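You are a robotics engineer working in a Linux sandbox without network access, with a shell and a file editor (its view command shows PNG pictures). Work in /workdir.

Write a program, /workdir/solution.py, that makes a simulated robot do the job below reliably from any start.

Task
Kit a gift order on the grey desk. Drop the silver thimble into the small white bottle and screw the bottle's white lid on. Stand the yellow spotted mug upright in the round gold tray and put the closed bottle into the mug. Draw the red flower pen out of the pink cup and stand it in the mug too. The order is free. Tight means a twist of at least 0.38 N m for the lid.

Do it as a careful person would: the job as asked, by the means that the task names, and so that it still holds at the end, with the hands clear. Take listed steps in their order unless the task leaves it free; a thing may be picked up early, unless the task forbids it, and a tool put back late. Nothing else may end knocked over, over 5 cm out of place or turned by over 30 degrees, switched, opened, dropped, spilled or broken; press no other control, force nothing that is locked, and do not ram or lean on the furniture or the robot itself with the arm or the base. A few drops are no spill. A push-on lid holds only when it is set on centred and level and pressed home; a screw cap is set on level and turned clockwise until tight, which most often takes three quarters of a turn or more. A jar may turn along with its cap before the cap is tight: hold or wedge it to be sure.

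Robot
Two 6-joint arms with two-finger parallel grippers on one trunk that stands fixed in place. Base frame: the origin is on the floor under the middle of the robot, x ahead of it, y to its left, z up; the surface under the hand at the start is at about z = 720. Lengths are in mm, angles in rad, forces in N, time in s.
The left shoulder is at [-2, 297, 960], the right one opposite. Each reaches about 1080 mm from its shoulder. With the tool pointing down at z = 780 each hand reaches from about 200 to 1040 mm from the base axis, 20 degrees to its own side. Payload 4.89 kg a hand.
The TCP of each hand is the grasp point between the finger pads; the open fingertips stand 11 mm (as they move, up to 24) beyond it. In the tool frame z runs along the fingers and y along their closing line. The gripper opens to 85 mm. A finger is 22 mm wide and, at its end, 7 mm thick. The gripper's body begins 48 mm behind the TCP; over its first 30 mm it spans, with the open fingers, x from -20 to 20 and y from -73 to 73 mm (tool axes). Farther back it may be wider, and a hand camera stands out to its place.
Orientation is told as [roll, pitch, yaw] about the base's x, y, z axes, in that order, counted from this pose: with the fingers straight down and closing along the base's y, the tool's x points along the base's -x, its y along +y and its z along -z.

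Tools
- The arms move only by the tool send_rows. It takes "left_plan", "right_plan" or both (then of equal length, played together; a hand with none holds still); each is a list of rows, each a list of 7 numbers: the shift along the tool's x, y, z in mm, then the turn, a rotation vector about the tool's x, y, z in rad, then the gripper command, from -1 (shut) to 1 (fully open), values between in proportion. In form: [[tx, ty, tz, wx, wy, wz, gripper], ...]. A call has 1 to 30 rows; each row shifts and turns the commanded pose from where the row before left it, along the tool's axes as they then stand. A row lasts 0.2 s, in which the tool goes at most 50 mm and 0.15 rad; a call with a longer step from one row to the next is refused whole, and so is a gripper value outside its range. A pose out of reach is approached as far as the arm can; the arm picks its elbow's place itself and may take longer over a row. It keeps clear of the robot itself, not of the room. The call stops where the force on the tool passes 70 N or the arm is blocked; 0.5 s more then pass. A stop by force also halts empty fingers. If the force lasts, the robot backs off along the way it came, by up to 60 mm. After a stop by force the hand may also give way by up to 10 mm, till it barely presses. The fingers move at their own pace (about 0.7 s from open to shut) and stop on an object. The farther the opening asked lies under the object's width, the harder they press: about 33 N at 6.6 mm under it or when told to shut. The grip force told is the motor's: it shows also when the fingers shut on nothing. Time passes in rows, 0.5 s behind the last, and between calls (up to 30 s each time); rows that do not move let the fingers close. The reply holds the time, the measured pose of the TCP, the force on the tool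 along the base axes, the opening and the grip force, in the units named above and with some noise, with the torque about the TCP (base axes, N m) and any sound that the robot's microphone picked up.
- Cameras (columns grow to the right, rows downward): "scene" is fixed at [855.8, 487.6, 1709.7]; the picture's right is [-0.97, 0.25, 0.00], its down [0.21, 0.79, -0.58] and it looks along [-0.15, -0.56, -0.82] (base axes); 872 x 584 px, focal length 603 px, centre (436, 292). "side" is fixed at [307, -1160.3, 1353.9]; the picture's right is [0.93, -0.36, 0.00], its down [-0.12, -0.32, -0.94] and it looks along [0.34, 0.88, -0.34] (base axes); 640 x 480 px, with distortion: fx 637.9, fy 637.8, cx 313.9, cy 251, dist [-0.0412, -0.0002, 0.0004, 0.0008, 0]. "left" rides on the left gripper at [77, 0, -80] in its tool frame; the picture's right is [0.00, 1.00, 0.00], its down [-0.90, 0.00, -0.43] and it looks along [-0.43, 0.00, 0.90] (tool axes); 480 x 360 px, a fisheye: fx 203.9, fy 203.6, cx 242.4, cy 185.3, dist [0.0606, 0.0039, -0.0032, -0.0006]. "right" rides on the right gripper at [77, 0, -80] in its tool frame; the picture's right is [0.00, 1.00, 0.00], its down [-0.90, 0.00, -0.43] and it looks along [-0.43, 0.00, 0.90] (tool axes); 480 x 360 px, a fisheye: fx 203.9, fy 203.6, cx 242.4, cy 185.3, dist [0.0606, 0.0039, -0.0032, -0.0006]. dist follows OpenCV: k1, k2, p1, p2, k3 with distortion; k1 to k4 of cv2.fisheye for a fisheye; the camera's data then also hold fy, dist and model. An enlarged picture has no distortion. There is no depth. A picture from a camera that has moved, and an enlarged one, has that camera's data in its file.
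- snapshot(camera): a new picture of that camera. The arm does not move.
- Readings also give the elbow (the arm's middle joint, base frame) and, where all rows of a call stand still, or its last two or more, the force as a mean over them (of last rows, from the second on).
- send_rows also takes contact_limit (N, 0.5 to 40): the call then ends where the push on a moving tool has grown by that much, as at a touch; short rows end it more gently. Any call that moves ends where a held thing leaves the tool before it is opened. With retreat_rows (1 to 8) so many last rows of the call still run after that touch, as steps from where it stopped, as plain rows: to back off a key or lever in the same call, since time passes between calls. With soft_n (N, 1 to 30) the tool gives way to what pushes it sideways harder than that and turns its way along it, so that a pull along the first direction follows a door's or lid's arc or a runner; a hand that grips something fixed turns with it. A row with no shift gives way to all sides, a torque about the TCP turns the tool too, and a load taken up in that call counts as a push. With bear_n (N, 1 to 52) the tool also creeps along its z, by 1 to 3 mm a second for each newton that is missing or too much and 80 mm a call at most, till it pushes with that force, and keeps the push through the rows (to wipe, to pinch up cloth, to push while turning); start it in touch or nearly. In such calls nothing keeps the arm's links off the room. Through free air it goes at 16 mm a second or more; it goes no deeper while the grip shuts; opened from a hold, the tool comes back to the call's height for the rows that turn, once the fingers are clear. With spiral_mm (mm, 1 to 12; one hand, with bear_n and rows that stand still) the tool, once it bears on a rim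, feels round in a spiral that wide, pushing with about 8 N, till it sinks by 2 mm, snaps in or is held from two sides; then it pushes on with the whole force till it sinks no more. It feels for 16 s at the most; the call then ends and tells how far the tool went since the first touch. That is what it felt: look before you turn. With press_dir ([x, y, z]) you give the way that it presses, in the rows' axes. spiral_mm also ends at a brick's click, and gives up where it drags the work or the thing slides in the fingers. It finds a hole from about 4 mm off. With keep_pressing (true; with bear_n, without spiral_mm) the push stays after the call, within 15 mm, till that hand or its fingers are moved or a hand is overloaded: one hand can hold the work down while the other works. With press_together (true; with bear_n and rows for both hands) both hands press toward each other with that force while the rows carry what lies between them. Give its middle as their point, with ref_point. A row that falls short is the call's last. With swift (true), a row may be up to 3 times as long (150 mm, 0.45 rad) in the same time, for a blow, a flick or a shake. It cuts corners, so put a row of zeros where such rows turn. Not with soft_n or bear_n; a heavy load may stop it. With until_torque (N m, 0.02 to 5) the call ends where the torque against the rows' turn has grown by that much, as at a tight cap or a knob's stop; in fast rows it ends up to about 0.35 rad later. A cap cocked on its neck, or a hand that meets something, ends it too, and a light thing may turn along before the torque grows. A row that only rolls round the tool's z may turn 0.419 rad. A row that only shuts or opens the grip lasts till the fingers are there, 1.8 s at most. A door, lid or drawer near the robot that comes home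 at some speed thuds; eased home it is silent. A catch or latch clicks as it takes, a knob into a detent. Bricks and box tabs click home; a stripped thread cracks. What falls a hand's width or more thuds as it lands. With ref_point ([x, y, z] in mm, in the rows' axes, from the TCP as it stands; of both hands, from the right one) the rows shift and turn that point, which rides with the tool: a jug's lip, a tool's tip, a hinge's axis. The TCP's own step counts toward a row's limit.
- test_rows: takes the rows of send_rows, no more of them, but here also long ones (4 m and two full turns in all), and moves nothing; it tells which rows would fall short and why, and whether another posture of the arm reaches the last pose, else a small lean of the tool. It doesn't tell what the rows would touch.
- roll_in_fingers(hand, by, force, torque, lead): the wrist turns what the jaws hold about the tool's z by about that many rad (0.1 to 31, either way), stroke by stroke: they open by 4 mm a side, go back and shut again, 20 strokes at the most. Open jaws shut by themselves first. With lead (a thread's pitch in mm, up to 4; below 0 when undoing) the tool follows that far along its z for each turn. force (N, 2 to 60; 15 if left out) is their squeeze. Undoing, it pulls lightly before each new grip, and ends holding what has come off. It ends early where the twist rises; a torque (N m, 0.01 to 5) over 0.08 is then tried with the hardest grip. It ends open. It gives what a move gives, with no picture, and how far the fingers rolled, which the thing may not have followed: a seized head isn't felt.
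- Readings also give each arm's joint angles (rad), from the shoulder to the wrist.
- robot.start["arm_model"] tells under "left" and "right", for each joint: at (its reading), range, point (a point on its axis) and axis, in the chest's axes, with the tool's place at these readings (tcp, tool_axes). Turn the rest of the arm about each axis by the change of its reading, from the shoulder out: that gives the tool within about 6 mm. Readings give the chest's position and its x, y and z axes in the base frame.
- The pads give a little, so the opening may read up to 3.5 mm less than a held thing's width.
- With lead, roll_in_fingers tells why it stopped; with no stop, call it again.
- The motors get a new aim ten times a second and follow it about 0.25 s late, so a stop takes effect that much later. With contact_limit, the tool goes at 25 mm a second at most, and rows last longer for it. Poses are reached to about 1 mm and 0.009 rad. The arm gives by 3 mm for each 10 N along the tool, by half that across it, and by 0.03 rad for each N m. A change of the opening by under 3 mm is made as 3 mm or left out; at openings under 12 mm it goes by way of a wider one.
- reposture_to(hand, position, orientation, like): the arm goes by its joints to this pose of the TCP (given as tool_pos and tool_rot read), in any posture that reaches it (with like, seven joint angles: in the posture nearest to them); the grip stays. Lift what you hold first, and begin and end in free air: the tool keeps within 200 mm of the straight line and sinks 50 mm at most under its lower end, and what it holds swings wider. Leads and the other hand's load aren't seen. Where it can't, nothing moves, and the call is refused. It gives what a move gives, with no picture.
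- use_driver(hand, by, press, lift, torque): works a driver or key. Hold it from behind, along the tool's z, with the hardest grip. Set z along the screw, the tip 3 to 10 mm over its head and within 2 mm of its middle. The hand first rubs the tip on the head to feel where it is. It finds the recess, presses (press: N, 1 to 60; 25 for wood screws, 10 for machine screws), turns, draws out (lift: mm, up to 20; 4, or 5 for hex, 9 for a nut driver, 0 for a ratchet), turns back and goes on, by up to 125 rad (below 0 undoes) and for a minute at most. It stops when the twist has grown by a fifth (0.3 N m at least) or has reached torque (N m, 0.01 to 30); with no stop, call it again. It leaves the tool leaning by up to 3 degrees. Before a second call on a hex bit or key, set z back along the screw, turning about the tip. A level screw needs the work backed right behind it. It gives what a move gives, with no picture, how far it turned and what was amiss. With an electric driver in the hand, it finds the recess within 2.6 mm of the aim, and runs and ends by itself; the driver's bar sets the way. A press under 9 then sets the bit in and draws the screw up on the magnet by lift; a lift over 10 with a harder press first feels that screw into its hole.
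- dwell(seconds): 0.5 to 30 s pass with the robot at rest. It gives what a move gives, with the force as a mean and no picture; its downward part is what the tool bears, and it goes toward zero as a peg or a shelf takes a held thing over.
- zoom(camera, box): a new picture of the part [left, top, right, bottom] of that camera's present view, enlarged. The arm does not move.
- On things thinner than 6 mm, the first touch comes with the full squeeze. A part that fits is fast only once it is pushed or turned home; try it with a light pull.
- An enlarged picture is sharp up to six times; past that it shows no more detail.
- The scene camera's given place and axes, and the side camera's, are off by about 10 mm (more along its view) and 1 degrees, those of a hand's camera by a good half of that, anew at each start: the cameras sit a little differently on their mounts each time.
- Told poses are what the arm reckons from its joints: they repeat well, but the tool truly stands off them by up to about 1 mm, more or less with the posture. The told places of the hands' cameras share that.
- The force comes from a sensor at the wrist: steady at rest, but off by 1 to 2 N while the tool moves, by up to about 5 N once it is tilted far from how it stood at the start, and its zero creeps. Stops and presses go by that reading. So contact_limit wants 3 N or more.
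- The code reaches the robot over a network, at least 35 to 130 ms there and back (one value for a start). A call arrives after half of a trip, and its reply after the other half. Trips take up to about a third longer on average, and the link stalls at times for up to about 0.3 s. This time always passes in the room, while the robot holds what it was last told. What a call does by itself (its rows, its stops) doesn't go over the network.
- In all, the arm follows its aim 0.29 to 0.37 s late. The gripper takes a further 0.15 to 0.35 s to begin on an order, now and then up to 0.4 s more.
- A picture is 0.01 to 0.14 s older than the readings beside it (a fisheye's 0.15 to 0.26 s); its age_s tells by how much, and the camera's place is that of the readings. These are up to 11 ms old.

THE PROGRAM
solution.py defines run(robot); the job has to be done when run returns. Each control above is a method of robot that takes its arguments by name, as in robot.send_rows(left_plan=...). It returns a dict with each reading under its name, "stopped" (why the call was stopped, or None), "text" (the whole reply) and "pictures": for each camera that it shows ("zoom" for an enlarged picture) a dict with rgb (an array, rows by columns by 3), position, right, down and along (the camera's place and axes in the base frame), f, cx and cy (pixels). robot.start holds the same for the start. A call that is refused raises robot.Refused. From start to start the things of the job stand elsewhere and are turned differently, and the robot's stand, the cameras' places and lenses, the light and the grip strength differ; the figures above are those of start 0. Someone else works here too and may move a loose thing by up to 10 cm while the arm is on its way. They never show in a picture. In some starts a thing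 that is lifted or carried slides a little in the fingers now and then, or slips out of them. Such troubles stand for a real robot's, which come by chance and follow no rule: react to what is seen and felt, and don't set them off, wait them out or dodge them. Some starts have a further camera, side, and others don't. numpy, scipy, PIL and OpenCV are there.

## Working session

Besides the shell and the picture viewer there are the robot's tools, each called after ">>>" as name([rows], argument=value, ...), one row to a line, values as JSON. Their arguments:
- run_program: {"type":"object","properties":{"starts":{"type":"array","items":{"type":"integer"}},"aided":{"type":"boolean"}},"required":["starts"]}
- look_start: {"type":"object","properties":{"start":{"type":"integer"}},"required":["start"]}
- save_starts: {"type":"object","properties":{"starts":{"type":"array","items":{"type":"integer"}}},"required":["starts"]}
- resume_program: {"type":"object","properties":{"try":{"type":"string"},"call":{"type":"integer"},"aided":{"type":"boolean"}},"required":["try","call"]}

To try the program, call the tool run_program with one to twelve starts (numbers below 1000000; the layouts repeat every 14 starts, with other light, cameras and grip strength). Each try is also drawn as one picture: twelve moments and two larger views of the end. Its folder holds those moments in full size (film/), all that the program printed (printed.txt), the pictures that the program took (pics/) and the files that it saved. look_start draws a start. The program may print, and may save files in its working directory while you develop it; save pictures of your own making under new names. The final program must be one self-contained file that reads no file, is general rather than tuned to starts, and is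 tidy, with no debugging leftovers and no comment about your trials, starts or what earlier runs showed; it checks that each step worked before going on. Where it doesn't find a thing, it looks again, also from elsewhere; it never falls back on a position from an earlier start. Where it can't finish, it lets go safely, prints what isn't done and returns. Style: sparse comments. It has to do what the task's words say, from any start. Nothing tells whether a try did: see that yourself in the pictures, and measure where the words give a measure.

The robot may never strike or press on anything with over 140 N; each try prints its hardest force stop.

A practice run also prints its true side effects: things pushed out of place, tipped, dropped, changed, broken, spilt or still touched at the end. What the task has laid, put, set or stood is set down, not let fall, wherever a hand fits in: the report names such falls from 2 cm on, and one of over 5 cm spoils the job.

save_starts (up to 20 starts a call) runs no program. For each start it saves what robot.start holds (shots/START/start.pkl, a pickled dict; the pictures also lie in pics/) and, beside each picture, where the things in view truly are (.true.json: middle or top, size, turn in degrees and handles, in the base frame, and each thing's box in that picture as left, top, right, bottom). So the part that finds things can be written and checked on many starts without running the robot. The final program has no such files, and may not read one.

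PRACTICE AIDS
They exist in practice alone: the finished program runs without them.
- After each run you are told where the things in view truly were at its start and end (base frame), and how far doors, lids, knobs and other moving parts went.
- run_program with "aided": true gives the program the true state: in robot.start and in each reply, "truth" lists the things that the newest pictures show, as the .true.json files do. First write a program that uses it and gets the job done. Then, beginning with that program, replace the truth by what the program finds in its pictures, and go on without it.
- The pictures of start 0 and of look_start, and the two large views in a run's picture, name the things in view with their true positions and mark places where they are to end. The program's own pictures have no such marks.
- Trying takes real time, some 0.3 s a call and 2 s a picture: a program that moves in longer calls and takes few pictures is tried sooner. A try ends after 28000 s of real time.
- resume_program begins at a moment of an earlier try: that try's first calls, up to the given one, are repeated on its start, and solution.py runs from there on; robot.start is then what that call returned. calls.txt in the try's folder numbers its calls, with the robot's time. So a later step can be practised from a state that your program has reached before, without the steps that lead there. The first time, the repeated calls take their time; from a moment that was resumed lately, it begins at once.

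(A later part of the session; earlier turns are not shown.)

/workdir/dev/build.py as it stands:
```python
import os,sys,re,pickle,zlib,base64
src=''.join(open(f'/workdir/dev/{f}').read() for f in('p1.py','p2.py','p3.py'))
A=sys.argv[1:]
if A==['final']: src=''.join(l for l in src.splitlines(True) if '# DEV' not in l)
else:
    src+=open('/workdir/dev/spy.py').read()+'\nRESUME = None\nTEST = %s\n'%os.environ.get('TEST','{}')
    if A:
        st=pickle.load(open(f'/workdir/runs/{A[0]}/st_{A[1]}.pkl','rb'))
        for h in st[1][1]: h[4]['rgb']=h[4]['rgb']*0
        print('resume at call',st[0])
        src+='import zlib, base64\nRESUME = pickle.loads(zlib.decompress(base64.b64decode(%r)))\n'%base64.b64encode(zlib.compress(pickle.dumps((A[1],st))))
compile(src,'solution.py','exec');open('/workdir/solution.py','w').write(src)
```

>>> run_program(starts=[1007,1010,1013,1019], aided=true)

```text
start 1007: the program ran to its end; ended at 728 s after 442 calls; force stops 0; side effects: none; picture: runs/066_start1007/film.png
truly, at the start (base frame, mm): thimble middle [510.0, -196.0, 751.0], turned -18.0 degrees; calcium bottle middle [603.0, -316.0, 775.0], turned -32.0 degrees; mug middle [860.0, -294.0, 795.0], turned -45.0 degrees; coin dish middle [792.0, -31.0, 752.0], turned -88.0 degrees; flower pen middle [838.0, -494.0, 830.0], turned -22.0 degrees; printer ink door middle [421.0, -604.0, 813.0], turned to -0.0 degrees (shut 0.0, open 85.0); scanner lid middle [542.0, -672.0, 880.0], turned to -0.0 degrees (shut 0.0, open 65.0); ink cartridge middle [453.0, -636.0, 804.0], turned -135.0 degrees; lid middle [672.0, -106.0, 747.0], turned -45.0 degrees; printer power key middle [338.0, -765.0, 872.0], slid to -0.0 (shut 0.0, open 2.0); printer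 copy key middle [363.0, -790.0, 872.0], slid to -0.0 (shut 0.0, open 2.0); printer middle [513.0, -696.0, 854.0], turned -135.0 degrees; printer scan key middle [388.0, -814.0, 872.0], slid to -0.0 (shut 0.0, open 2.0)
truly, at the end (base frame, mm): thimble middle [791.0, -25.0, 762.0], turned -25.0 degrees; calcium bottle middle [794.0, -23.0, 785.0], turned -35.0 degrees; mug middle [804.0, -40.0, 801.0], turned -51.0 degrees; coin dish middle [794.0, -30.0, 752.0], turned -91.0 degrees; flower pen middle [813.0, -47.0, 840.0], turned 66.0 degrees; printer ink door middle [421.0, -604.0, 813.0], turned to -0.0 degrees (shut 0.0, open 85.0); scanner lid middle [542.0, -672.0, 880.0], turned to -0.0 degrees (shut 0.0, open 65.0); ink cartridge middle [453.0, -636.0, 804.0], turned -135.0 degrees; memo pad middle [731.0, -377.0, 758.0], turned -33.0 degrees; memo pad middle [728.0, -374.0, 746.0], turned -45.0 degrees; printer middle [513.0, -696.0, 854.0], turned -135.0 degrees; printer power key middle [338.0, -765.0, 872.0], slid to -0.0 (shut 0.0, open 2.0)
truly, parts that move: printer ink door turns from 0 (shut) to 85 (open) degrees: -0 at the start, -0 to -0 on the way, -0 at the end; scanner lid turns from 0 (shut) to 65 (open) degrees: -0 at the start, -0 to -0 on the way, -0 at the end; printer power key slides from 0 (shut) to 2 (open) mm: -0 at the start, -0 to -0 on the way, -0 at the end; printer copy key slides from 0 (shut) to 2 (open) mm: -0 at the start, -0 to -0 on the way, -0 at the end; printer scan key slides from 0 (shut) to 2 (open) mm: -0 at the start, -0 to -0 on the way, -0 at the end; monitor power key slides from 0 (shut) to 2 (open) mm: -0 at the start, -0 to -0 on the way, -0 at the end; top desk drawer slides from 0 (shut) to 336 (open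) mm: 0 at the start, 0 to 0 on the way, 0 at the end; keyboard tray slides from 0 (shut) to 250 (open) mm: 0 at the start, 0 to 0 on the way, 0 at the end
Trouble: the thimble slipped out of the right hand.
Trouble: the tray was shoved along and had to be drawn back.
The gift order is kitted.

start 1010: the program ran to its end; ended at 614 s after 381 calls; force stops 0; side effects: none; picture: runs/066_start1010/film.png
truly, at the start (base frame, mm): thimble middle [612.0, -104.0, 751.0], turned 69.0 degrees; calcium bottle middle [630.0, -167.0, 775.0], turned 120.0 degrees; mug middle [895.0, -258.0, 795.0], turned -45.0 degrees; coin dish middle [869.0, 103.0, 752.0], turned 153.0 degrees; flower pen middle [874.0, -458.0, 830.0], turned -22.0 degrees; scanner lid middle [577.0, -637.0, 880.0], turned to -0.0 degrees (shut 0.0, open 65.0); printer ink door middle [456.0, -569.0, 813.0], turned to -0.0 degrees (shut 0.0, open 85.0); ink cartridge middle [488.0, -601.0, 804.0], turned -135.0 degrees; printer power key middle [374.0, -730.0, 872.0], slid to -0.0 (shut 0.0, open 2.0); printer middle [548.0, -661.0, 854.0], turned -135.0 degrees
truly, at the end (base frame, mm): thimble middle [868.0, 114.0, 765.0], turned 64.0 degrees; calcium bottle middle [873.0, 116.0, 785.0], turned 114.0 degrees; mug middle [883.0, 99.0, 801.0], turned -44.0 degrees; coin dish middle [870.0, 107.0, 752.0], turned 162.0 degrees; flower pen middle [891.0, 96.0, 838.0], turned 64.0 degrees; printer ink door middle [456.0, -569.0, 813.0], turned to -0.0 degrees (shut 0.0, open 85.0); scanner lid middle [577.0, -637.0, 880.0], turned to -0.0 degrees (shut 0.0, open 65.0); ink cartridge middle [488.0, -601.0, 804.0], turned -135.0 degrees; printer power key middle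 [374.0, -730.0, 872.0], slid to -0.0 (shut 0.0, open 2.0); printer middle [548.0, -661.0, 854.0], turned -135.0 degrees; printer copy key middle [398.0, -754.0, 872.0], slid to -0.0 (shut 0.0, open 2.0); memo pad middle [767.0, -342.0, 758.0], turned -33.0 degrees; memo pad middle [764.0, -339.0, 746.0], turned -45.0 degrees; printer scan key middle [423.0, -779.0, 872.0], slid to -0.0 (shut 0.0, open 2.0)
truly, parts that move: scanner lid turns from 0 (shut) to 65 (open) degrees: -0 at the start, -0 to -0 on the way, -0 at the end; printer ink door turns from 0 (shut) to 85 (open) degrees: -0 at the start, -0 to -0 on the way, -0 at the end; printer power key slides from 0 (shut) to 2 (open) mm: -0 at the start, -0 to -0 on the way, -0 at the end; monitor power key slides from 0 (shut) to 2 (open) mm: -0 at the start, -0 to -0 on the way, -0 at the end; printer copy key slides from 0 (shut) to 2 (open) mm: -0 at the start, -0 to -0 on the way, -0 at the end; printer scan key slides from 0 (shut) to 2 (open) mm: -0 at the start, -0 to -0 on the way, -0 at the end; top desk drawer slides from 0 (shut) to 336 (open) mm: 0 at the start, 0 to 0 on the way, 0 at the end; keyboard tray slides from 0 (shut) to 250 (open) mm: 0 at the start, 0 to 0 on the way, 0 at the end
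Trouble: the tray was shoved along and had to be drawn back.
The gift order is kitted.

start 1013: the program ran to its end; ended at 817 s after 506 calls; force stops 0; side effects: none; picture: runs/066_start1013/film.png
truly, at the start (base frame, mm): thimble middle [696.0, -176.0, 751.0], turned 18.0 degrees; calcium bottle middle [850.0, -116.0, 775.0], turned 83.0 degrees; mug middle [966.0, -258.0, 795.0], turned -45.0 degrees; coin dish middle [957.0, 126.0, 752.0], turned 9.0 degrees; flower pen middle [944.0, -458.0, 830.0], turned -22.0 degrees; scanner lid middle [648.0, -637.0, 880.0], turned to -0.0 degrees (shut 0.0, open 65.0); printer ink door middle [527.0, -569.0, 813.0], turned to -0.0 degrees (shut 0.0, open 85.0); ink cartridge middle [559.0, -601.0, 804.0], turned -135.0 degrees; memo pad middle [837.0, -342.0, 758.0], turned -33.0 degrees; memo pad middle [835.0, -339.0, 746.0], turned -45.0 degrees; printer middle [619.0, -661.0, 854.0], turned -135.0 degrees
truly, at the end (base frame, mm): thimble middle [957.0, 134.0, 765.0], turned 87.0 degrees; calcium bottle middle [962.0, 136.0, 785.0], turned 72.0 degrees; mug middle [974.0, 122.0, 801.0], turned -33.0 degrees; coin dish middle [957.0, 130.0, 752.0], turned 25.0 degrees; flower pen middle [982.0, 115.0, 838.0], turned 67.0 degrees; printer ink door middle [527.0, -569.0, 813.0], turned to -0.0 degrees (shut 0.0, open 85.0); ink cartridge middle [559.0, -601.0, 804.0], turned -135.0 degrees; scanner lid middle [648.0, -637.0, 880.0], turned to -0.0 degrees (shut 0.0, open 65.0); printer power key middle [444.0, -730.0, 872.0], slid to -0.0 (shut 0.0, open 2.0); printer copy key middle [469.0, -754.0, 872.0], slid to -0.0 (shut 0.0, open 2.0); printer middle [619.0, -661.0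, 854.0], turned -135.0 degrees; printer scan key middle [494.0, -779.0, 872.0], slid to -0.0 (shut 0.0, open 2.0)
truly, parts that move: scanner lid turns from 0 (shut) to 65 (open) degrees: -0 at the start, -0 to -0 on the way, -0 at the end; printer ink door turns from 0 (shut) to 85 (open) degrees: -0 at the start, -0 to -0 on the way, -0 at the end; monitor power key slides from 0 (shut) to 2 (open) mm: -0 at the start, -0 to -0 on the way, -0 at the end; printer power key slides from 0 (shut) to 2 (open) mm: -0 at the start, -0 to -0 on the way, -0 at the end; printer copy key slides from 0 (shut) to 2 (open) mm: -0 at the start, -0 to -0 on the way, -0 at the end; printer scan key slides from 0 (shut) to 2 (open) mm: -0 at the start, -0 to -0 on the way, -0 at the end; top desk drawer slides from 0 (shut) to 336 (open) mm: 0 at the start, 0 to 0 on the way, 0 at the end; keyboard tray slides from 0 (shut) to 250 (open) mm: 0 at the start, 0 to 0 on the way, 0 at the end
Trouble: the thimble slipped out of the right hand.
Trouble: the mug slid in the fingers or met something.
Trouble: the tray was shoved along and had to be drawn back.
The gift order is kitted.

start 1019: the program ran to its end; ended at 637 s after 412 calls; force stops 0; side effects: none; picture: runs/066_start1019/film.png
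truly, at the start (base frame, mm): thimble middle [617.0, -74.0, 751.0], turned 22.0 degrees; calcium bottle middle [748.0, -139.0, 775.0], turned -130.0 degrees; mug middle [899.0, -241.0, 795.0], turned -41.0 degrees; coin dish middle [911.0, 4.0, 752.0], turned -85.0 degrees; flower pen middle [944.0, -459.0, 830.0], turned -22.0 degrees; scanner lid middle [648.0, -637.0, 880.0], turned to -0.0 degrees (shut 0.0, open 65.0); printer ink door middle [526.0, -569.0, 813.0], turned to -0.0 degrees (shut 0.0, open 85.0); ink cartridge middle [559.0, -601.0, 804.0], turned -135.0 degrees
truly, at the end (base frame, mm): thimble middle [915.0, 20.0, 765.0], turned 64.0 degrees; calcium bottle middle [917.0, 16.0, 785.0], turned -131.0 degrees; mug middle [926.0, 0.0, 801.0], turned -43.0 degrees; coin dish middle [915.0, 8.0, 752.0], turned -88.0 degrees; flower pen middle [931.0, -11.0, 838.0], turned 80.0 degrees; printer ink door middle [526.0, -569.0, 813.0], turned to -0.0 degrees (shut 0.0, open 85.0); ink cartridge middle [559.0, -601.0, 804.0], turned -135.0 degrees; scanner lid middle [648.0, -637.0, 880.0], turned to -0.0 degrees (shut 0.0, open 65.0); printer power key middle [444.0, -730.0, 872.0], slid to -0.0 (shut 0.0, open 2.0); printer copy key middle [469.0, -754.0, 872.0], slid to -0.0 (shut 0.0, open 2.0); printer middle [618.0, -661.0, 854.0], turned -135.0 degrees; printer scan key middle [494.0, -779.0, 872.0], slid to -0.0 (shut 0.0, open 2.0)
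truly, parts that move: scanner lid turns from 0 (shut) to 65 (open) degrees: -0 at the start, -0 to -0 on the way, -0 at the end; printer ink door turns from 0 (shut) to 85 (open) degrees: -0 at the start, -0 to -0 on the way, -0 at the end; monitor power key slides from 0 (shut) to 2 (open) mm: -0 at the start, -0 to -0 on the way, -0 at the end; printer power key slides from 0 (shut) to 2 (open) mm: -0 at the start, -0 to -0 on the way, -0 at the end; printer copy key slides from 0 (shut) to 2 (open) mm: -0 at the start, -0 to -0 on the way, -0 at the end; printer scan key slides from 0 (shut) to 2 (open) mm: -0 at the start, -0 to -0 on the way, -0 at the end; top desk drawer slides from 0 (shut) to 336 (open) mm: 0 at the start, 0 to 0 on the way, 0 at the end; keyboard tray slides from 0 (shut) to 250 (open) mm: 0 at the start, 0 to 0 on the way, 0 at the end
Trouble: the tray was shoved along and had to be drawn back.
The gift order is kitted.
```

```bash
cd /workdir/dev; python3 build.py final; python3 unused.py; awk 'length>120' ../solution.py | wc -l; grep -n "DEV\|note(\|TEST\|open(\|truth" ../solution.py; wc -l ../solution.py; cp ../solution.py final_v6.py; for i in 1 2 3; do cp p$i.py p$i.v6; done; diff final_v5.py final_v6.py
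```

```text
unused run
undefined set()
0
1462 ../solution.py
579c579
<         self.handle = self.pen = self.corner = self.heading = self.mug_home = None
---
>         self.handle = self.pen = self.corner = self.heading = self.mug_home = self.tray_home = None
1203a1204,1215
>     def draw_tray_back(self):
>         """If the mug has shoved the tray ahead of it, pull that back from inside with the mug's foot."""
>         hand, back = self.left, self.tray_home - self.feet["tray"]
>         if norm(back) < 30 or unit(back) @ unit(self.on_desk(*MUG_SPOT) - self.tray_home) < 0.5:
>             return
>         slack = (SHAPES["tray"].rings[0][0] - SHAPES["mug"].rings[0][0]) * unit(back)
>         hand.rise(5)
>         hand.feel(shifted(hand.pose, back + slack), 6)
>         hand.move(shifted(hand.pose, -slack), pace=8)
>         self.feet["tray"] = at_height(hand.held_foot(hand.pose), self.tray_home[2])
>         raise Trouble("the tray was shoved along and had to be drawn back")
> 
1209a1222,1223
>             if self.tray_home is None:
>                 self.tray_home = self.feet["tray"]
1215a1230
>         self.draw_tray_back()
```

```bash
cd /workdir; sed -n 1,520p solution.py
```

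```text
"""Kit a gift order: thimble into the bottle, lid on, bottle and pen into the mug, mug into the tray.

The right hand does the fine work on the desk's extension, where both arms reach. The left hand
holds the bottle for screwing and carries the filled mug to the tray.
"""
from contextlib import suppress
from functools import partial
from itertools import product
from typing import NamedTuple

import cv2
import numpy as np
from scipy.ndimage import map_coordinates
from scipy.optimize import least_squares
from scipy.spatial.transform import Rotation

UP = np.array([0.0, 0.0, 1.0])
FLAT = 1 - UP
GROUND = np.eye(3)[:2]
TOOL_DOWN = np.diag([-1.0, 1.0, -1.0])
STILL = (0.0,) * 6
RNG = np.random.default_rng(0)

DESK_Z = 740.0
DESK_WIDTH = 257.0
PEN_RADIUS = 3.7


class Shape(NamedTuple):
    rings: tuple  # (radius, height) of the circles that make its outline
    tone: str  # the tone in which it stands out from the desk
    contrast: float
    top: tuple = ()  # an edge on its top: radius, and 1 if it is lighter inside or else -1
    base: float = DESK_Z
    lying: float = None  # if it lies on its side, the heading from its foot to its top

    @property
    def radius(self):
        return max(self.rings)[0]

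    @property
    def height(self):
        return self.rings[-1][1]

    def profile(self, count):
        """Points and outward normals round its outline as it lies, from the point under its middle."""
        side = np.array(self.rings)[:, ::-1] - [self.height / 2, 0]
        corners = np.r_[side, side[::-1] * [1, -1], side[:1]]
        lengths = np.r_[0, np.cumsum(norm(np.diff(corners, axis=0)))]
        marks = np.array([np.interp(np.linspace(0, lengths[-1], count + 1), lengths, part) for part in corners.T]).T
        along, across = (marks[1:] + marks[:-1]).T / 2
        arch = np.sqrt(np.maximum(np.interp(along, *side.T) ** 2 - across ** 2, 0))
        frame = level([self.lying, self.lying + np.pi / 2])
        points = np.c_[along, across] @ frame + (self.radius + arch[:, None]) * UP
        return points, unit(np.cross(UP, np.diff(marks, axis=0) @ frame))


SHAPES = {
    "thimble": Shape(((9.4, 1), (7.1, 18), (3.7, 22)), "warm", 0.05),
    "lid": Shape(((18.75, 0), (18.75, 14)), "light", 0.2, top=(18.75, 1)),
    "bottle": Shape(((21, 3), (21, 51), (15.2, 70)), "light", 0.18, top=(13.4, -1)),
    "closed bottle": Shape(((18, 0), (21, 3), (21, 51), (15.2, 56), (15.2, 59), (18.75, 60), (18.75, 73.5)),
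                           "light", 0.18, top=(18.75, 1)),
    "mug": Shape(((37.3, 0), (42, 110)), "warm", 0.5),
    "cup": Shape(((35.4, 0), (40, 110)), "pink", 0.2),
    "tray": Shape(((59, 0), (68.5, 18)), "warm", 0.4, base=DESK_Z + 2),
    "memo pad": Shape(((45, 22), (45, 24)), "warm", 0.5),
}


class Trouble(Exception):
    """A step went wrong in a way that another try may mend."""


class Lost(Trouble):
    """A thing is neither in the hand nor standing where it was looked for."""

    def __init__(self, text, name, place):
        super().__init__(text)
        self.name, self.place = name, at_height(place, DESK_Z)


class Crowded(Trouble):
    """There is no room for a hand at a thing."""

    def __init__(self, side, name):
        super().__init__(f"no room for the {side} hand at the {name}")
        self.name = name


class Halt(Exception):
    """An arm was stopped or fell short, so the move is not to be tried again."""


# ---------------------------------------------------------------- geometry

def norm(v):
    return np.linalg.norm(v, axis=-1)


def unit(v):
    return v / norm(v)[..., None]


def level(heading):
    heading = np.asarray(heading, float)
    return np.stack([np.cos(heading), np.sin(heading), 0 * heading], -1)


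def heading_of(v):
    return np.arctan2(v[1], v[0])


def around(count):
    return level(np.arange(count) * 2 * np.pi / count)


def square(reach, step):
    return step * np.array(list(product(np.arange(-(reach // step), reach // step + 1), repeat=2)))


def at_height(point, z):
    return np.r_[point[:2], z, point[3:]]


def axes_of(pose):
    """Tool axes of a pose, which is a position, a tilt from straight down about x and y, and a heading."""
    turn = Rotation.from_rotvec(pose[..., 3:] * UP) * Rotation.from_rotvec(pose[..., 3:] * FLAT)
    return turn.as_matrix() @ TOOL_DOWN


def pose_of(position, axes):
    turn = Rotation.from_matrix(axes @ TOOL_DOWN)
    z, w = turn.as_quat()[2:]
    heading = 2 * np.arctan2(z * np.copysign(1, w), abs(w))
    return np.r_[position, (Rotation.from_rotvec(-heading * UP) * turn).as_rotvec()[:2], heading]


def pose_at(position, heading=0.0, lean=0.0):
    return np.r_[position, 0, -lean, heading]


def shifted(pose, by):
    return pose + np.r_[by, 0, 0, 0]


def backed(pose, by):
    return shifted(pose, -by * axes_of(pose)[:, 2])


def between(start, goal, pace, turn):
    steps = max(norm(goal[:3] - start[:3]) / pace, abs(goal[3:] - start[3:]).sum() / turn, 1)
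    return np.linspace(start, goal, int(np.ceil(steps)) + 1)


# ---------------------------------------------------------------- seeing

class Camera:
    """A hand's camera; `fix` is a shift and a turn that correct its told place and axes."""

    def __init__(self, data, fix):
        self.data = data
        axes = np.array([data["right"], data["down"], data["along"]], float).T
        self.eye = np.array(data["position"], float) + axes @ fix[:3]
        self.axes = axes @ Rotation.from_rotvec(fix[3:]).as_matrix()

    def pixels(self, points):
        data = self.data
        x, y, z = np.moveaxis((points - self.eye) @ self.axes, -1, 0)
        if data.get("model") == "fisheye":
            off = np.hypot(x, y) + 1e-9
            angle = np.arctan2(off, z)
            scale = angle * np.polyval([*data["dist"][::-1], 1], angle ** 2) / off
        else:
            scale = 1 / np.maximum(z, 1e-6)
        return data["cx"] + data["f"] * x * scale, data["cy"] + data.get("fy", data["f"]) * y * scale


class View(Camera):
    """A picture, read in log tones so that contrasts do not depend on light or colour cast."""

    def __init__(self, picture, fix):
        super().__init__(picture, fix)
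        smooth = cv2.GaussianBlur(picture["rgb"].astype(np.float32), (0, 0), 0.7)
        warm = np.log(smooth + 8) @ np.float32([0.5, 0.5, -1])
        clipped = np.clip((smooth - 235) / 20, 0, 1) ** 2  # such highlights are brighter than they read
        r, g, b = np.log(smooth + 8 + 60 * clipped).transpose(2, 0, 1)
        red = r - np.maximum(g, b)
        self.tones = dict(light=(r + g + b) / 3, warm=warm, red=red, pink=red - np.maximum(0, warm - 0.3))
        self.washed_out = clipped.min(2).mean() > 0.05

    def tone(self, name, points):
        u, v = self.pixels(points)
        return map_coordinates(self.tones[name], [v, u], order=1, cval=np.nan)

    def fall(self, name, points, across):
        """By how much a tone falls across these points; 0 outside the picture."""
        return np.nan_to_num(self.tone(name, points - across) - self.tone(name, points + across))

    def edges(self, shape, feet, count, margin):
        """The fall of tone, in units of its contrast, round a thing's outline and its top's edge."""
        if shape.lying is not None:
            lines = [shape.profile(count)]
        else:
            radius, height = np.array(shape.rings, float).T
            normals, offset = around(count), feet - self.eye
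            spread = ((offset @ normals.T)[..., None] + radius) / np.maximum(-offset[..., 2, None, None] - height, 1)
            ring = spread.argmax(-1)[..., None]
            lines = [(radius[ring] * normals + height[ring] * UP, normals)]
            if shape.top:
                lines.append((shape.top[0] * normals + shape.height * UP, shape.top[1] * normals))
        falls = np.array([self.fall(shape.tone, feet[..., None, :] + points, margin * outward)
                          for points, outward in lines]) / shape.contrast
        return falls * (falls < 9)

    def match(self, shape, feet, margin):
        """How well a shape matches at each of these feet, from -1 to 1."""
        return np.clip(self.edges(shape, feet, 20, margin), -1, 1).max(0).mean(-1)

    def fit(self, shape, foot, free_height=False):
        """Snap a shape to the edges near it; gives its foot and the share of its outline that is seen."""
        slack = max(0.5 + shape.radius / 50, 1.2 * norm(foot - self.eye) / self.data["f"])
        ray = (foot + shape.height * UP - self.eye) / shape.radius * free_height
        for margin in np.geomspace(2 + shape.radius / 12, slack, 10):
            noise = RNG.normal(0, margin / 2, (120, 3))
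            feet = foot + noise * FLAT + noise[:, 2:] * ray / 2
            score = sum(np.tanh(self.edges(shape, feet, 48, m) / 2).sum((0, 2)) for m in (margin, margin / 2))
            foot = feet[np.argsort(-score)[:10]].mean(0)
        return foot, np.mean(self.edges(shape, foot, 72, slack).max(0) > 0.5)

    def candidates(self, shape, near, reach, free_height=False, plane=GROUND, allowed=None):
        """The best few fits of a shape at allowed places within reach of a point, best first."""
        margin = 2.5 + shape.radius / 12
        feet = near + square(reach, margin) @ plane
        score, fits = self.match(shape, feet, margin), []
        if allowed:
            score[~allowed(feet)] = -1
        while len(fits) < 4 and score.max() > 0.3:
            best = feet[score.argmax()]
            foot, seen = self.fit(shape, best, free_height)
            fits.append((foot, seen * (abs(foot[2] - near[2]) < 28)))
            score[norm(feet - best) < 3 * margin] = -1
        return sorted(fits, key=lambda fit: -fit[1])

    def fallen(self, shape, spots):
        """The best fit of a shape on its side with its middle over one of these spots: place, score and heading."""
        def fit(heading):
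            lying = shape._replace(lying=heading)
            return *self.fit(lying, spots[self.match(lying, spots, 4).argmax()]), heading

        def best(headings):
            return max(map(fit, headings), key=lambda found: found[1])

        rough = best(np.radians(np.arange(0, 360, 12)))[2]
        return best(rough + np.radians([end + turn for end in (0, 180) for turn in range(-8, 9, 2)]))

    def filled(self, foot):
        """Whether something shows against the plain inside of the open bottle, seen from above."""
        grid = square(11, 1.5)
        mouth = foot + SHAPES["bottle"].height * UP + grid[norm(grid) < 11.5] @ GROUND
        low, high = np.percentile(self.tone("light", mouth) + 10 * self.tone("warm", mouth), [15, 88])
        return high - low > 1.15

    def hollow(self, foot):
        """Whether there is a dark hollow where the top of a lid standing here would be."""
        top, normals = foot + SHAPES["lid"].height * UP, around(24)
        return np.median(self.fall("light", top + 14 * normals, -3.3 * normals)) > 0.12

    def handle(self, foot):
        """The heading of a mug's handle, if it shows."""
        def warmth(headings):
            arc = [foot + radius * level(headings) + z * UP for radius, z in ((62, 90), (69, 72), (69, 55))]
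            return self.tone("warm", np.array(arc))

        headings = np.radians(np.arange(0, 360, 2))
        ridge = warmth(headings) - np.maximum(warmth(headings - 0.2), warmth(headings + 0.2))
        score = np.nan_to_num(np.clip(ridge, 0, 1)).mean(0)
        score += (np.roll(score, 1) + np.roll(score, -1)) / 2
        return headings[score.argmax()] if score.max() > 0.5 else None

    def desk(self, near):
        """The near corner and the heading of the desk's extension, by its edges against the carpet."""
        edges = ([(0, v, -1, 0) for v in np.linspace(15, DESK_WIDTH - 15, 12)]
                 + [(u, 0, 0, -1) for u in np.linspace(15, 125, 9)]
                 + [(u, DESK_WIDTH, 0, 1) for u in np.linspace(10, 60, 4)])
        edges, corner, heading, score = np.array(edges), near, -np.pi / 4, 0
        for reach, margin, turn in ((180, 8, 0.25), (12, 2.5, 0.05)):
            corners, fits = corner + square(reach, margin) @ GROUND, []
            for angle in heading + np.linspace(-turn, turn, 11):
                frame = level([angle, angle + np.pi / 2])
                fall = -self.fall("red", corners[:, None] + edges[:, :2] @ frame, margin * edges[:, 2:] @ frame)
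                scores = np.tanh(fall / 0.6).mean(1)
                fits.append((scores.max(), corners[scores.argmax()], angle))
            score, corner, heading = max(fits, key=lambda fit: fit[0])
        return corner, heading, score

    def streak(self, points, axis, margin):
        """How much redder than both its sides a pen's shaft through these points would be."""
        side = unit(np.cross(points - self.eye, axis))
        inner, outer = max(PEN_RADIUS - margin, 0), PEN_RADIUS + margin
        one, other = (np.tanh(self.fall("red", points + way * (outer + inner) / 2, way * (outer - inner) / 2) / 0.8)
                      for way in (side, -side))
        return (2 * np.minimum(one, other) + one + other) / 4

    def pen_tip(self, near, axis, score):
        """Where a shaft that shows with this score ends."""
        points = near + np.arange(-40, 90)[:, None] * axis
        return points[np.cumsum(score / 2 - self.streak(points, axis, 2.5)).argmax()]


def fit_pen(views, line, ranges, stations):
    """The pen's tip, axis and score. `line` turns lengths from these ranges into the tip and a higher point."""
    def scores(guesses, margin):
        tips, tops = line(*guesses.T[..., None])
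        axes = unit(tops - tips)[:, None]
        return np.mean([view.streak(tips[:, None] + stations[:, None] * axes, axes, margin) for view in views], (0, 2))

    guesses = np.array(list(product(*ranges)), float)
    for margin in np.geomspace(4, 1.3, 20):
        best = guesses[np.argsort(-scores(guesses, margin))[:12]]
        guesses = RNG.normal(np.repeat(best, 40, 0), margin / 3)
    tip, top = line(*best.mean(0))
    return tip, unit(top - tip), scores(best, 2.5).mean()


def fit_lying_pen(view, near, reach):
    """The tip, axis and score of the pen where it lies on the desk within reach of a point."""
    def line(x, y, arc):
        middle, axis = near + x * level(0) + y * level(np.pi / 2) + 8 * UP, level(np.squeeze(arc) / 70)
        return middle - 75 * axis, middle

    span = range(-reach, reach + 1, 6)
    tip, axis, score = fit_pen([view], line, (span, span, range(0, 220, 5)), np.linspace(8, 142, 12))
    along = np.arange(-50, 200)
    points, side = tip + along[:, None] * axis, np.cross(UP, axis)
    bulge = np.min([np.maximum(*(view.fall(tone, points + 13 * way, 7 * way) for tone in ("light", "red")))
                    for way in (side, -side)], 0)
    flower = along[np.convolve(np.clip(bulge, 0, 0.3), np.ones(31), "same").argmax()]
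    tip, axis = tip + flower * axis, axis * np.sign(flower - 75.5)
    tip = tip - 170 * axis
    return view.pen_tip(tip, axis, score), axis, score


def solve_camera(sightings, height):
    """The camera fix under which these (view, point) sightings agree, the point seen, and the worst misfit."""
    def misfit(x):
        errors = [x[:3] / 8, x[3:6] / 0.015]
        for view, point in sightings:
            seen = (point - view.eye) @ view.axes
            error = Rotation.from_rotvec(-x[3:6]).apply((np.r_[x[6:], height] - view.eye) @ view.axes - x[:3]) - seen
            depth = error @ unit(seen)
            errors += [(error - depth * unit(seen)) / 0.3, [depth / 2.5]]
        return np.concatenate(errors)

    solved = least_squares(misfit, np.r_[np.zeros(6), sightings[0][1][:2]], x_scale="jac")
    return solved.x[:6], np.r_[solved.x[6:], height], abs(solved.fun[6:]).max()


# ---------------------------------------------------------------- moving

class Load(NamedTuple):
    name: str
    foot: np.ndarray  # in the tool's frame
    width: float


class Hand:
    def __init__(self, robot, side, readings):
        self.robot, self.side, self.readings = robot, side, readings
        self.base = np.array(robot.start["arm_model"][side]["point"][0]) + readings["chest position"]
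        self.command = float(np.clip(self.width / 42.5 - 1, -1, 1))
        self.load = None
        self.fix, self.calibrated = np.zeros(6), False
        self.lens = robot.start["pictures"][side]
        axes = axes_of(self.pose)
        self.mount = {key: np.array(self.lens[key]) @ axes for key in ("right", "down", "along")}
        self.mount_point = (self.lens["position"] - self.pose[:3]) @ axes

    def reading(self, name):
        return np.array(self.readings[f"{self.side}_{name}"], float)

    @property
    def pose(self):
        turn = Rotation.from_euler("xyz", self.reading("tool_rot"))
        return pose_of(self.reading("tool_pos"), turn.as_matrix() @ TOOL_DOWN)

    @property
    def width(self):
        return float(self.reading("grip_width"))

    @property
    def twist(self):
        return self.reading("ft_torque")[2]

    def held_foot(self, pose):
        return pose[..., :3] + axes_of(pose) @ self.load.foot

    def bringing(self, foot, pose):
        """The pose, turned like the given one, that has the held thing's foot at a point."""
        return shifted(pose, foot - self.held_foot(pose))

    def play(self, rows, **limits):
        """Send rows; gives whether one of the limits ended them."""
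        plan = [[*map(float, row), self.command] for row in rows]
        reply = self.robot.send_rows(**{f"{self.side}_plan": plan}, **limits)
        self.readings.update(reply)
        why = reply["stopped"] or ""
        if self.load and ("left the tool" in why or self.width < self.load.width / 4):
            name, place, self.load = self.load.name, self.held_foot(self.pose), None
            raise Lost(f"the {name} slipped out of the {self.side} hand", name, place)
        if why and "asked" not in why and "spiral_mm" not in limits:
            raise Halt(f"the {self.side} hand {why}")
        return bool(why)

    def move(self, goal, pace=40, turn=0.14, **limits):
        """Go straight to a pose and settle there; gives whether one of the limits ended the move."""
        for _ in range(3):
            path = between(self.pose, goal, pace, turn)
            axes = axes_of(path)
            rows = [np.r_[step @ before, Rotation.from_matrix(before.T @ after).as_rotvec()]
                    for step, before, after in zip(np.diff(path[:, :3], axis=0), axes, axes[1:])] + [STILL] * 2
            for first in range(0, len(rows), 30):
                if self.play(rows[first:first + 30], **limits):
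                    return True
            if not limits and self.reading("contact_force")[2] > 14:
                self.ease_off()
            if norm((goal - self.pose)[:3]) < 0.7 and norm((goal - self.pose)[3:]) < 0.012:
                break
        if norm((goal - self.pose)[:3]) > 4:
            raise Halt(f"the {self.side} hand does not reach {goal[:3].round()}")
        return False

    def ground_load(self):
        """Note that the load now stands on the desk, however it has slid in the fingers."""
        foot = at_height(self.held_foot(self.pose), DESK_Z)
        self.load = self.load._replace(foot=(foot - self.pose[:3]) @ axes_of(self.pose))

    def ease_off(self):
        """Lift the hand off what it bears on. A load that was carried low has slid down onto the desk."""
        if self.load and self.held_foot(self.pose)[2] < DESK_Z + 35:
            self.ground_load()
        self.play([np.r_[15 * UP @ axes_of(self.pose), 0, 0, 0]] * 2)
        raise Trouble(f"the {self.side} hand came to bear on something")

    def feel(self, goal, limit=5):
        return self.move(goal, pace=4, contact_limit=limit)

    def rise(self, by, **limits):
        return self.move(shifted(self.pose, by * UP), pace=20, **limits)

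    def grip(self, opening):
        self.load, self.command = None, opening / 42.5 - 1
        self.play([STILL])

    def take(self, name, foot, width):
        """Shut the fingers on a thing of about that width."""
        opening = self.width
        self.grip(0)
        if abs(self.width - width) > 4:
            self.grip(min(opening, 85))
            raise Trouble(f"the {self.side} hand missed the {name}")
        self.load = Load(name, (foot - self.pose[:3]) @ axes_of(self.pose), self.width)

    def station(self, point, distance, heading=0.0, lean=0.0):
        """The pose from which the camera sees a point at that distance, looking along the fingers."""
        pose = pose_at(point, heading, lean)
        return self.in_reach(shifted(pose, -axes_of(pose) @ (self.mount_point + distance * UP)))

    def in_reach(self, pose):
        while norm(self.wrist_joints(pose)[0] - self.base) > 795:
            pose = shifted(pose, 5 * unit(self.base - pose[:3]) * FLAT)
        return pose

    def snapshot(self):
        return View(self.robot.snapshot(camera=self.side)["pictures"][self.side], self.fix)

    def look(self, point, radius):
        """An enlarged picture of what lies within a radius of a point."""
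        axes = axes_of(self.pose)
        told = {key: axes @ axis for key, axis in self.mount.items()}
        camera = Camera({**self.lens, **told, "position": self.pose[:3] + axes @ self.mount_point}, self.fix)
        middle = np.array(camera.pixels(point))
        half = max(25, self.lens["f"] * np.arctan(radius / norm(point - camera.eye)))
        size = self.lens["rgb"].shape[1::-1]
        low, high = np.clip(middle - half, 0, size), np.clip(middle + half, 0, size)
        if min(high - low) < 20:
            return self.snapshot()
        reply = self.robot.zoom(camera=self.side, box=[int(edge) for edge in (*low, *high)])
        return View(reply["pictures"]["zoom"], self.fix)

    def looks(self, point, radius):
        """An enlarged picture and, if that is washed out, wider ones, for which the camera exposes anew."""
        view = self.look(point, radius)
        yield view
        if view.washed_out:
            yield self.look(point, 2.5 * radius)
            yield self.snapshot()

    def wrist_joints(self, poses):
        """The middles of the inner wrist joint and of the forearm's end."""
        along = axes_of(poses)[..., 2]
        wrist = poses[..., :3] - 242 * along
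        sideways = unit(np.cross(UP, wrist - self.base))
        wrist -= 100 * unit(np.cross(along, sideways))
        return wrist, wrist + 127 * np.sign(self.base[1]) * sideways

    def gaps(self, poses, opening, points):
        """For each pose, the least gap between points and the hand, its wrist and its load."""
        half = opening / 2
        boxes = np.array([[(-11, half, 5), (11, half + 9, 24)],  # fingertips; y counts to either side
                          [(-11, half, -20), (11, half + 14, 5)],
                          [(-19, 0, -50), (19, half + 31, -22)],
                          [(-20, 0, -100), (20, 73, -48)],
                          [(-54, 0, -290), (50, 50, -85)],
                          [(40, 0, -116), (98, 13, -84)]])
        axes = axes_of(poses)
        local = (points - poses[:, None, :3]) @ axes
        local[..., 1] = abs(local[..., 1])
        gaps = []
        for low, high in boxes:
```

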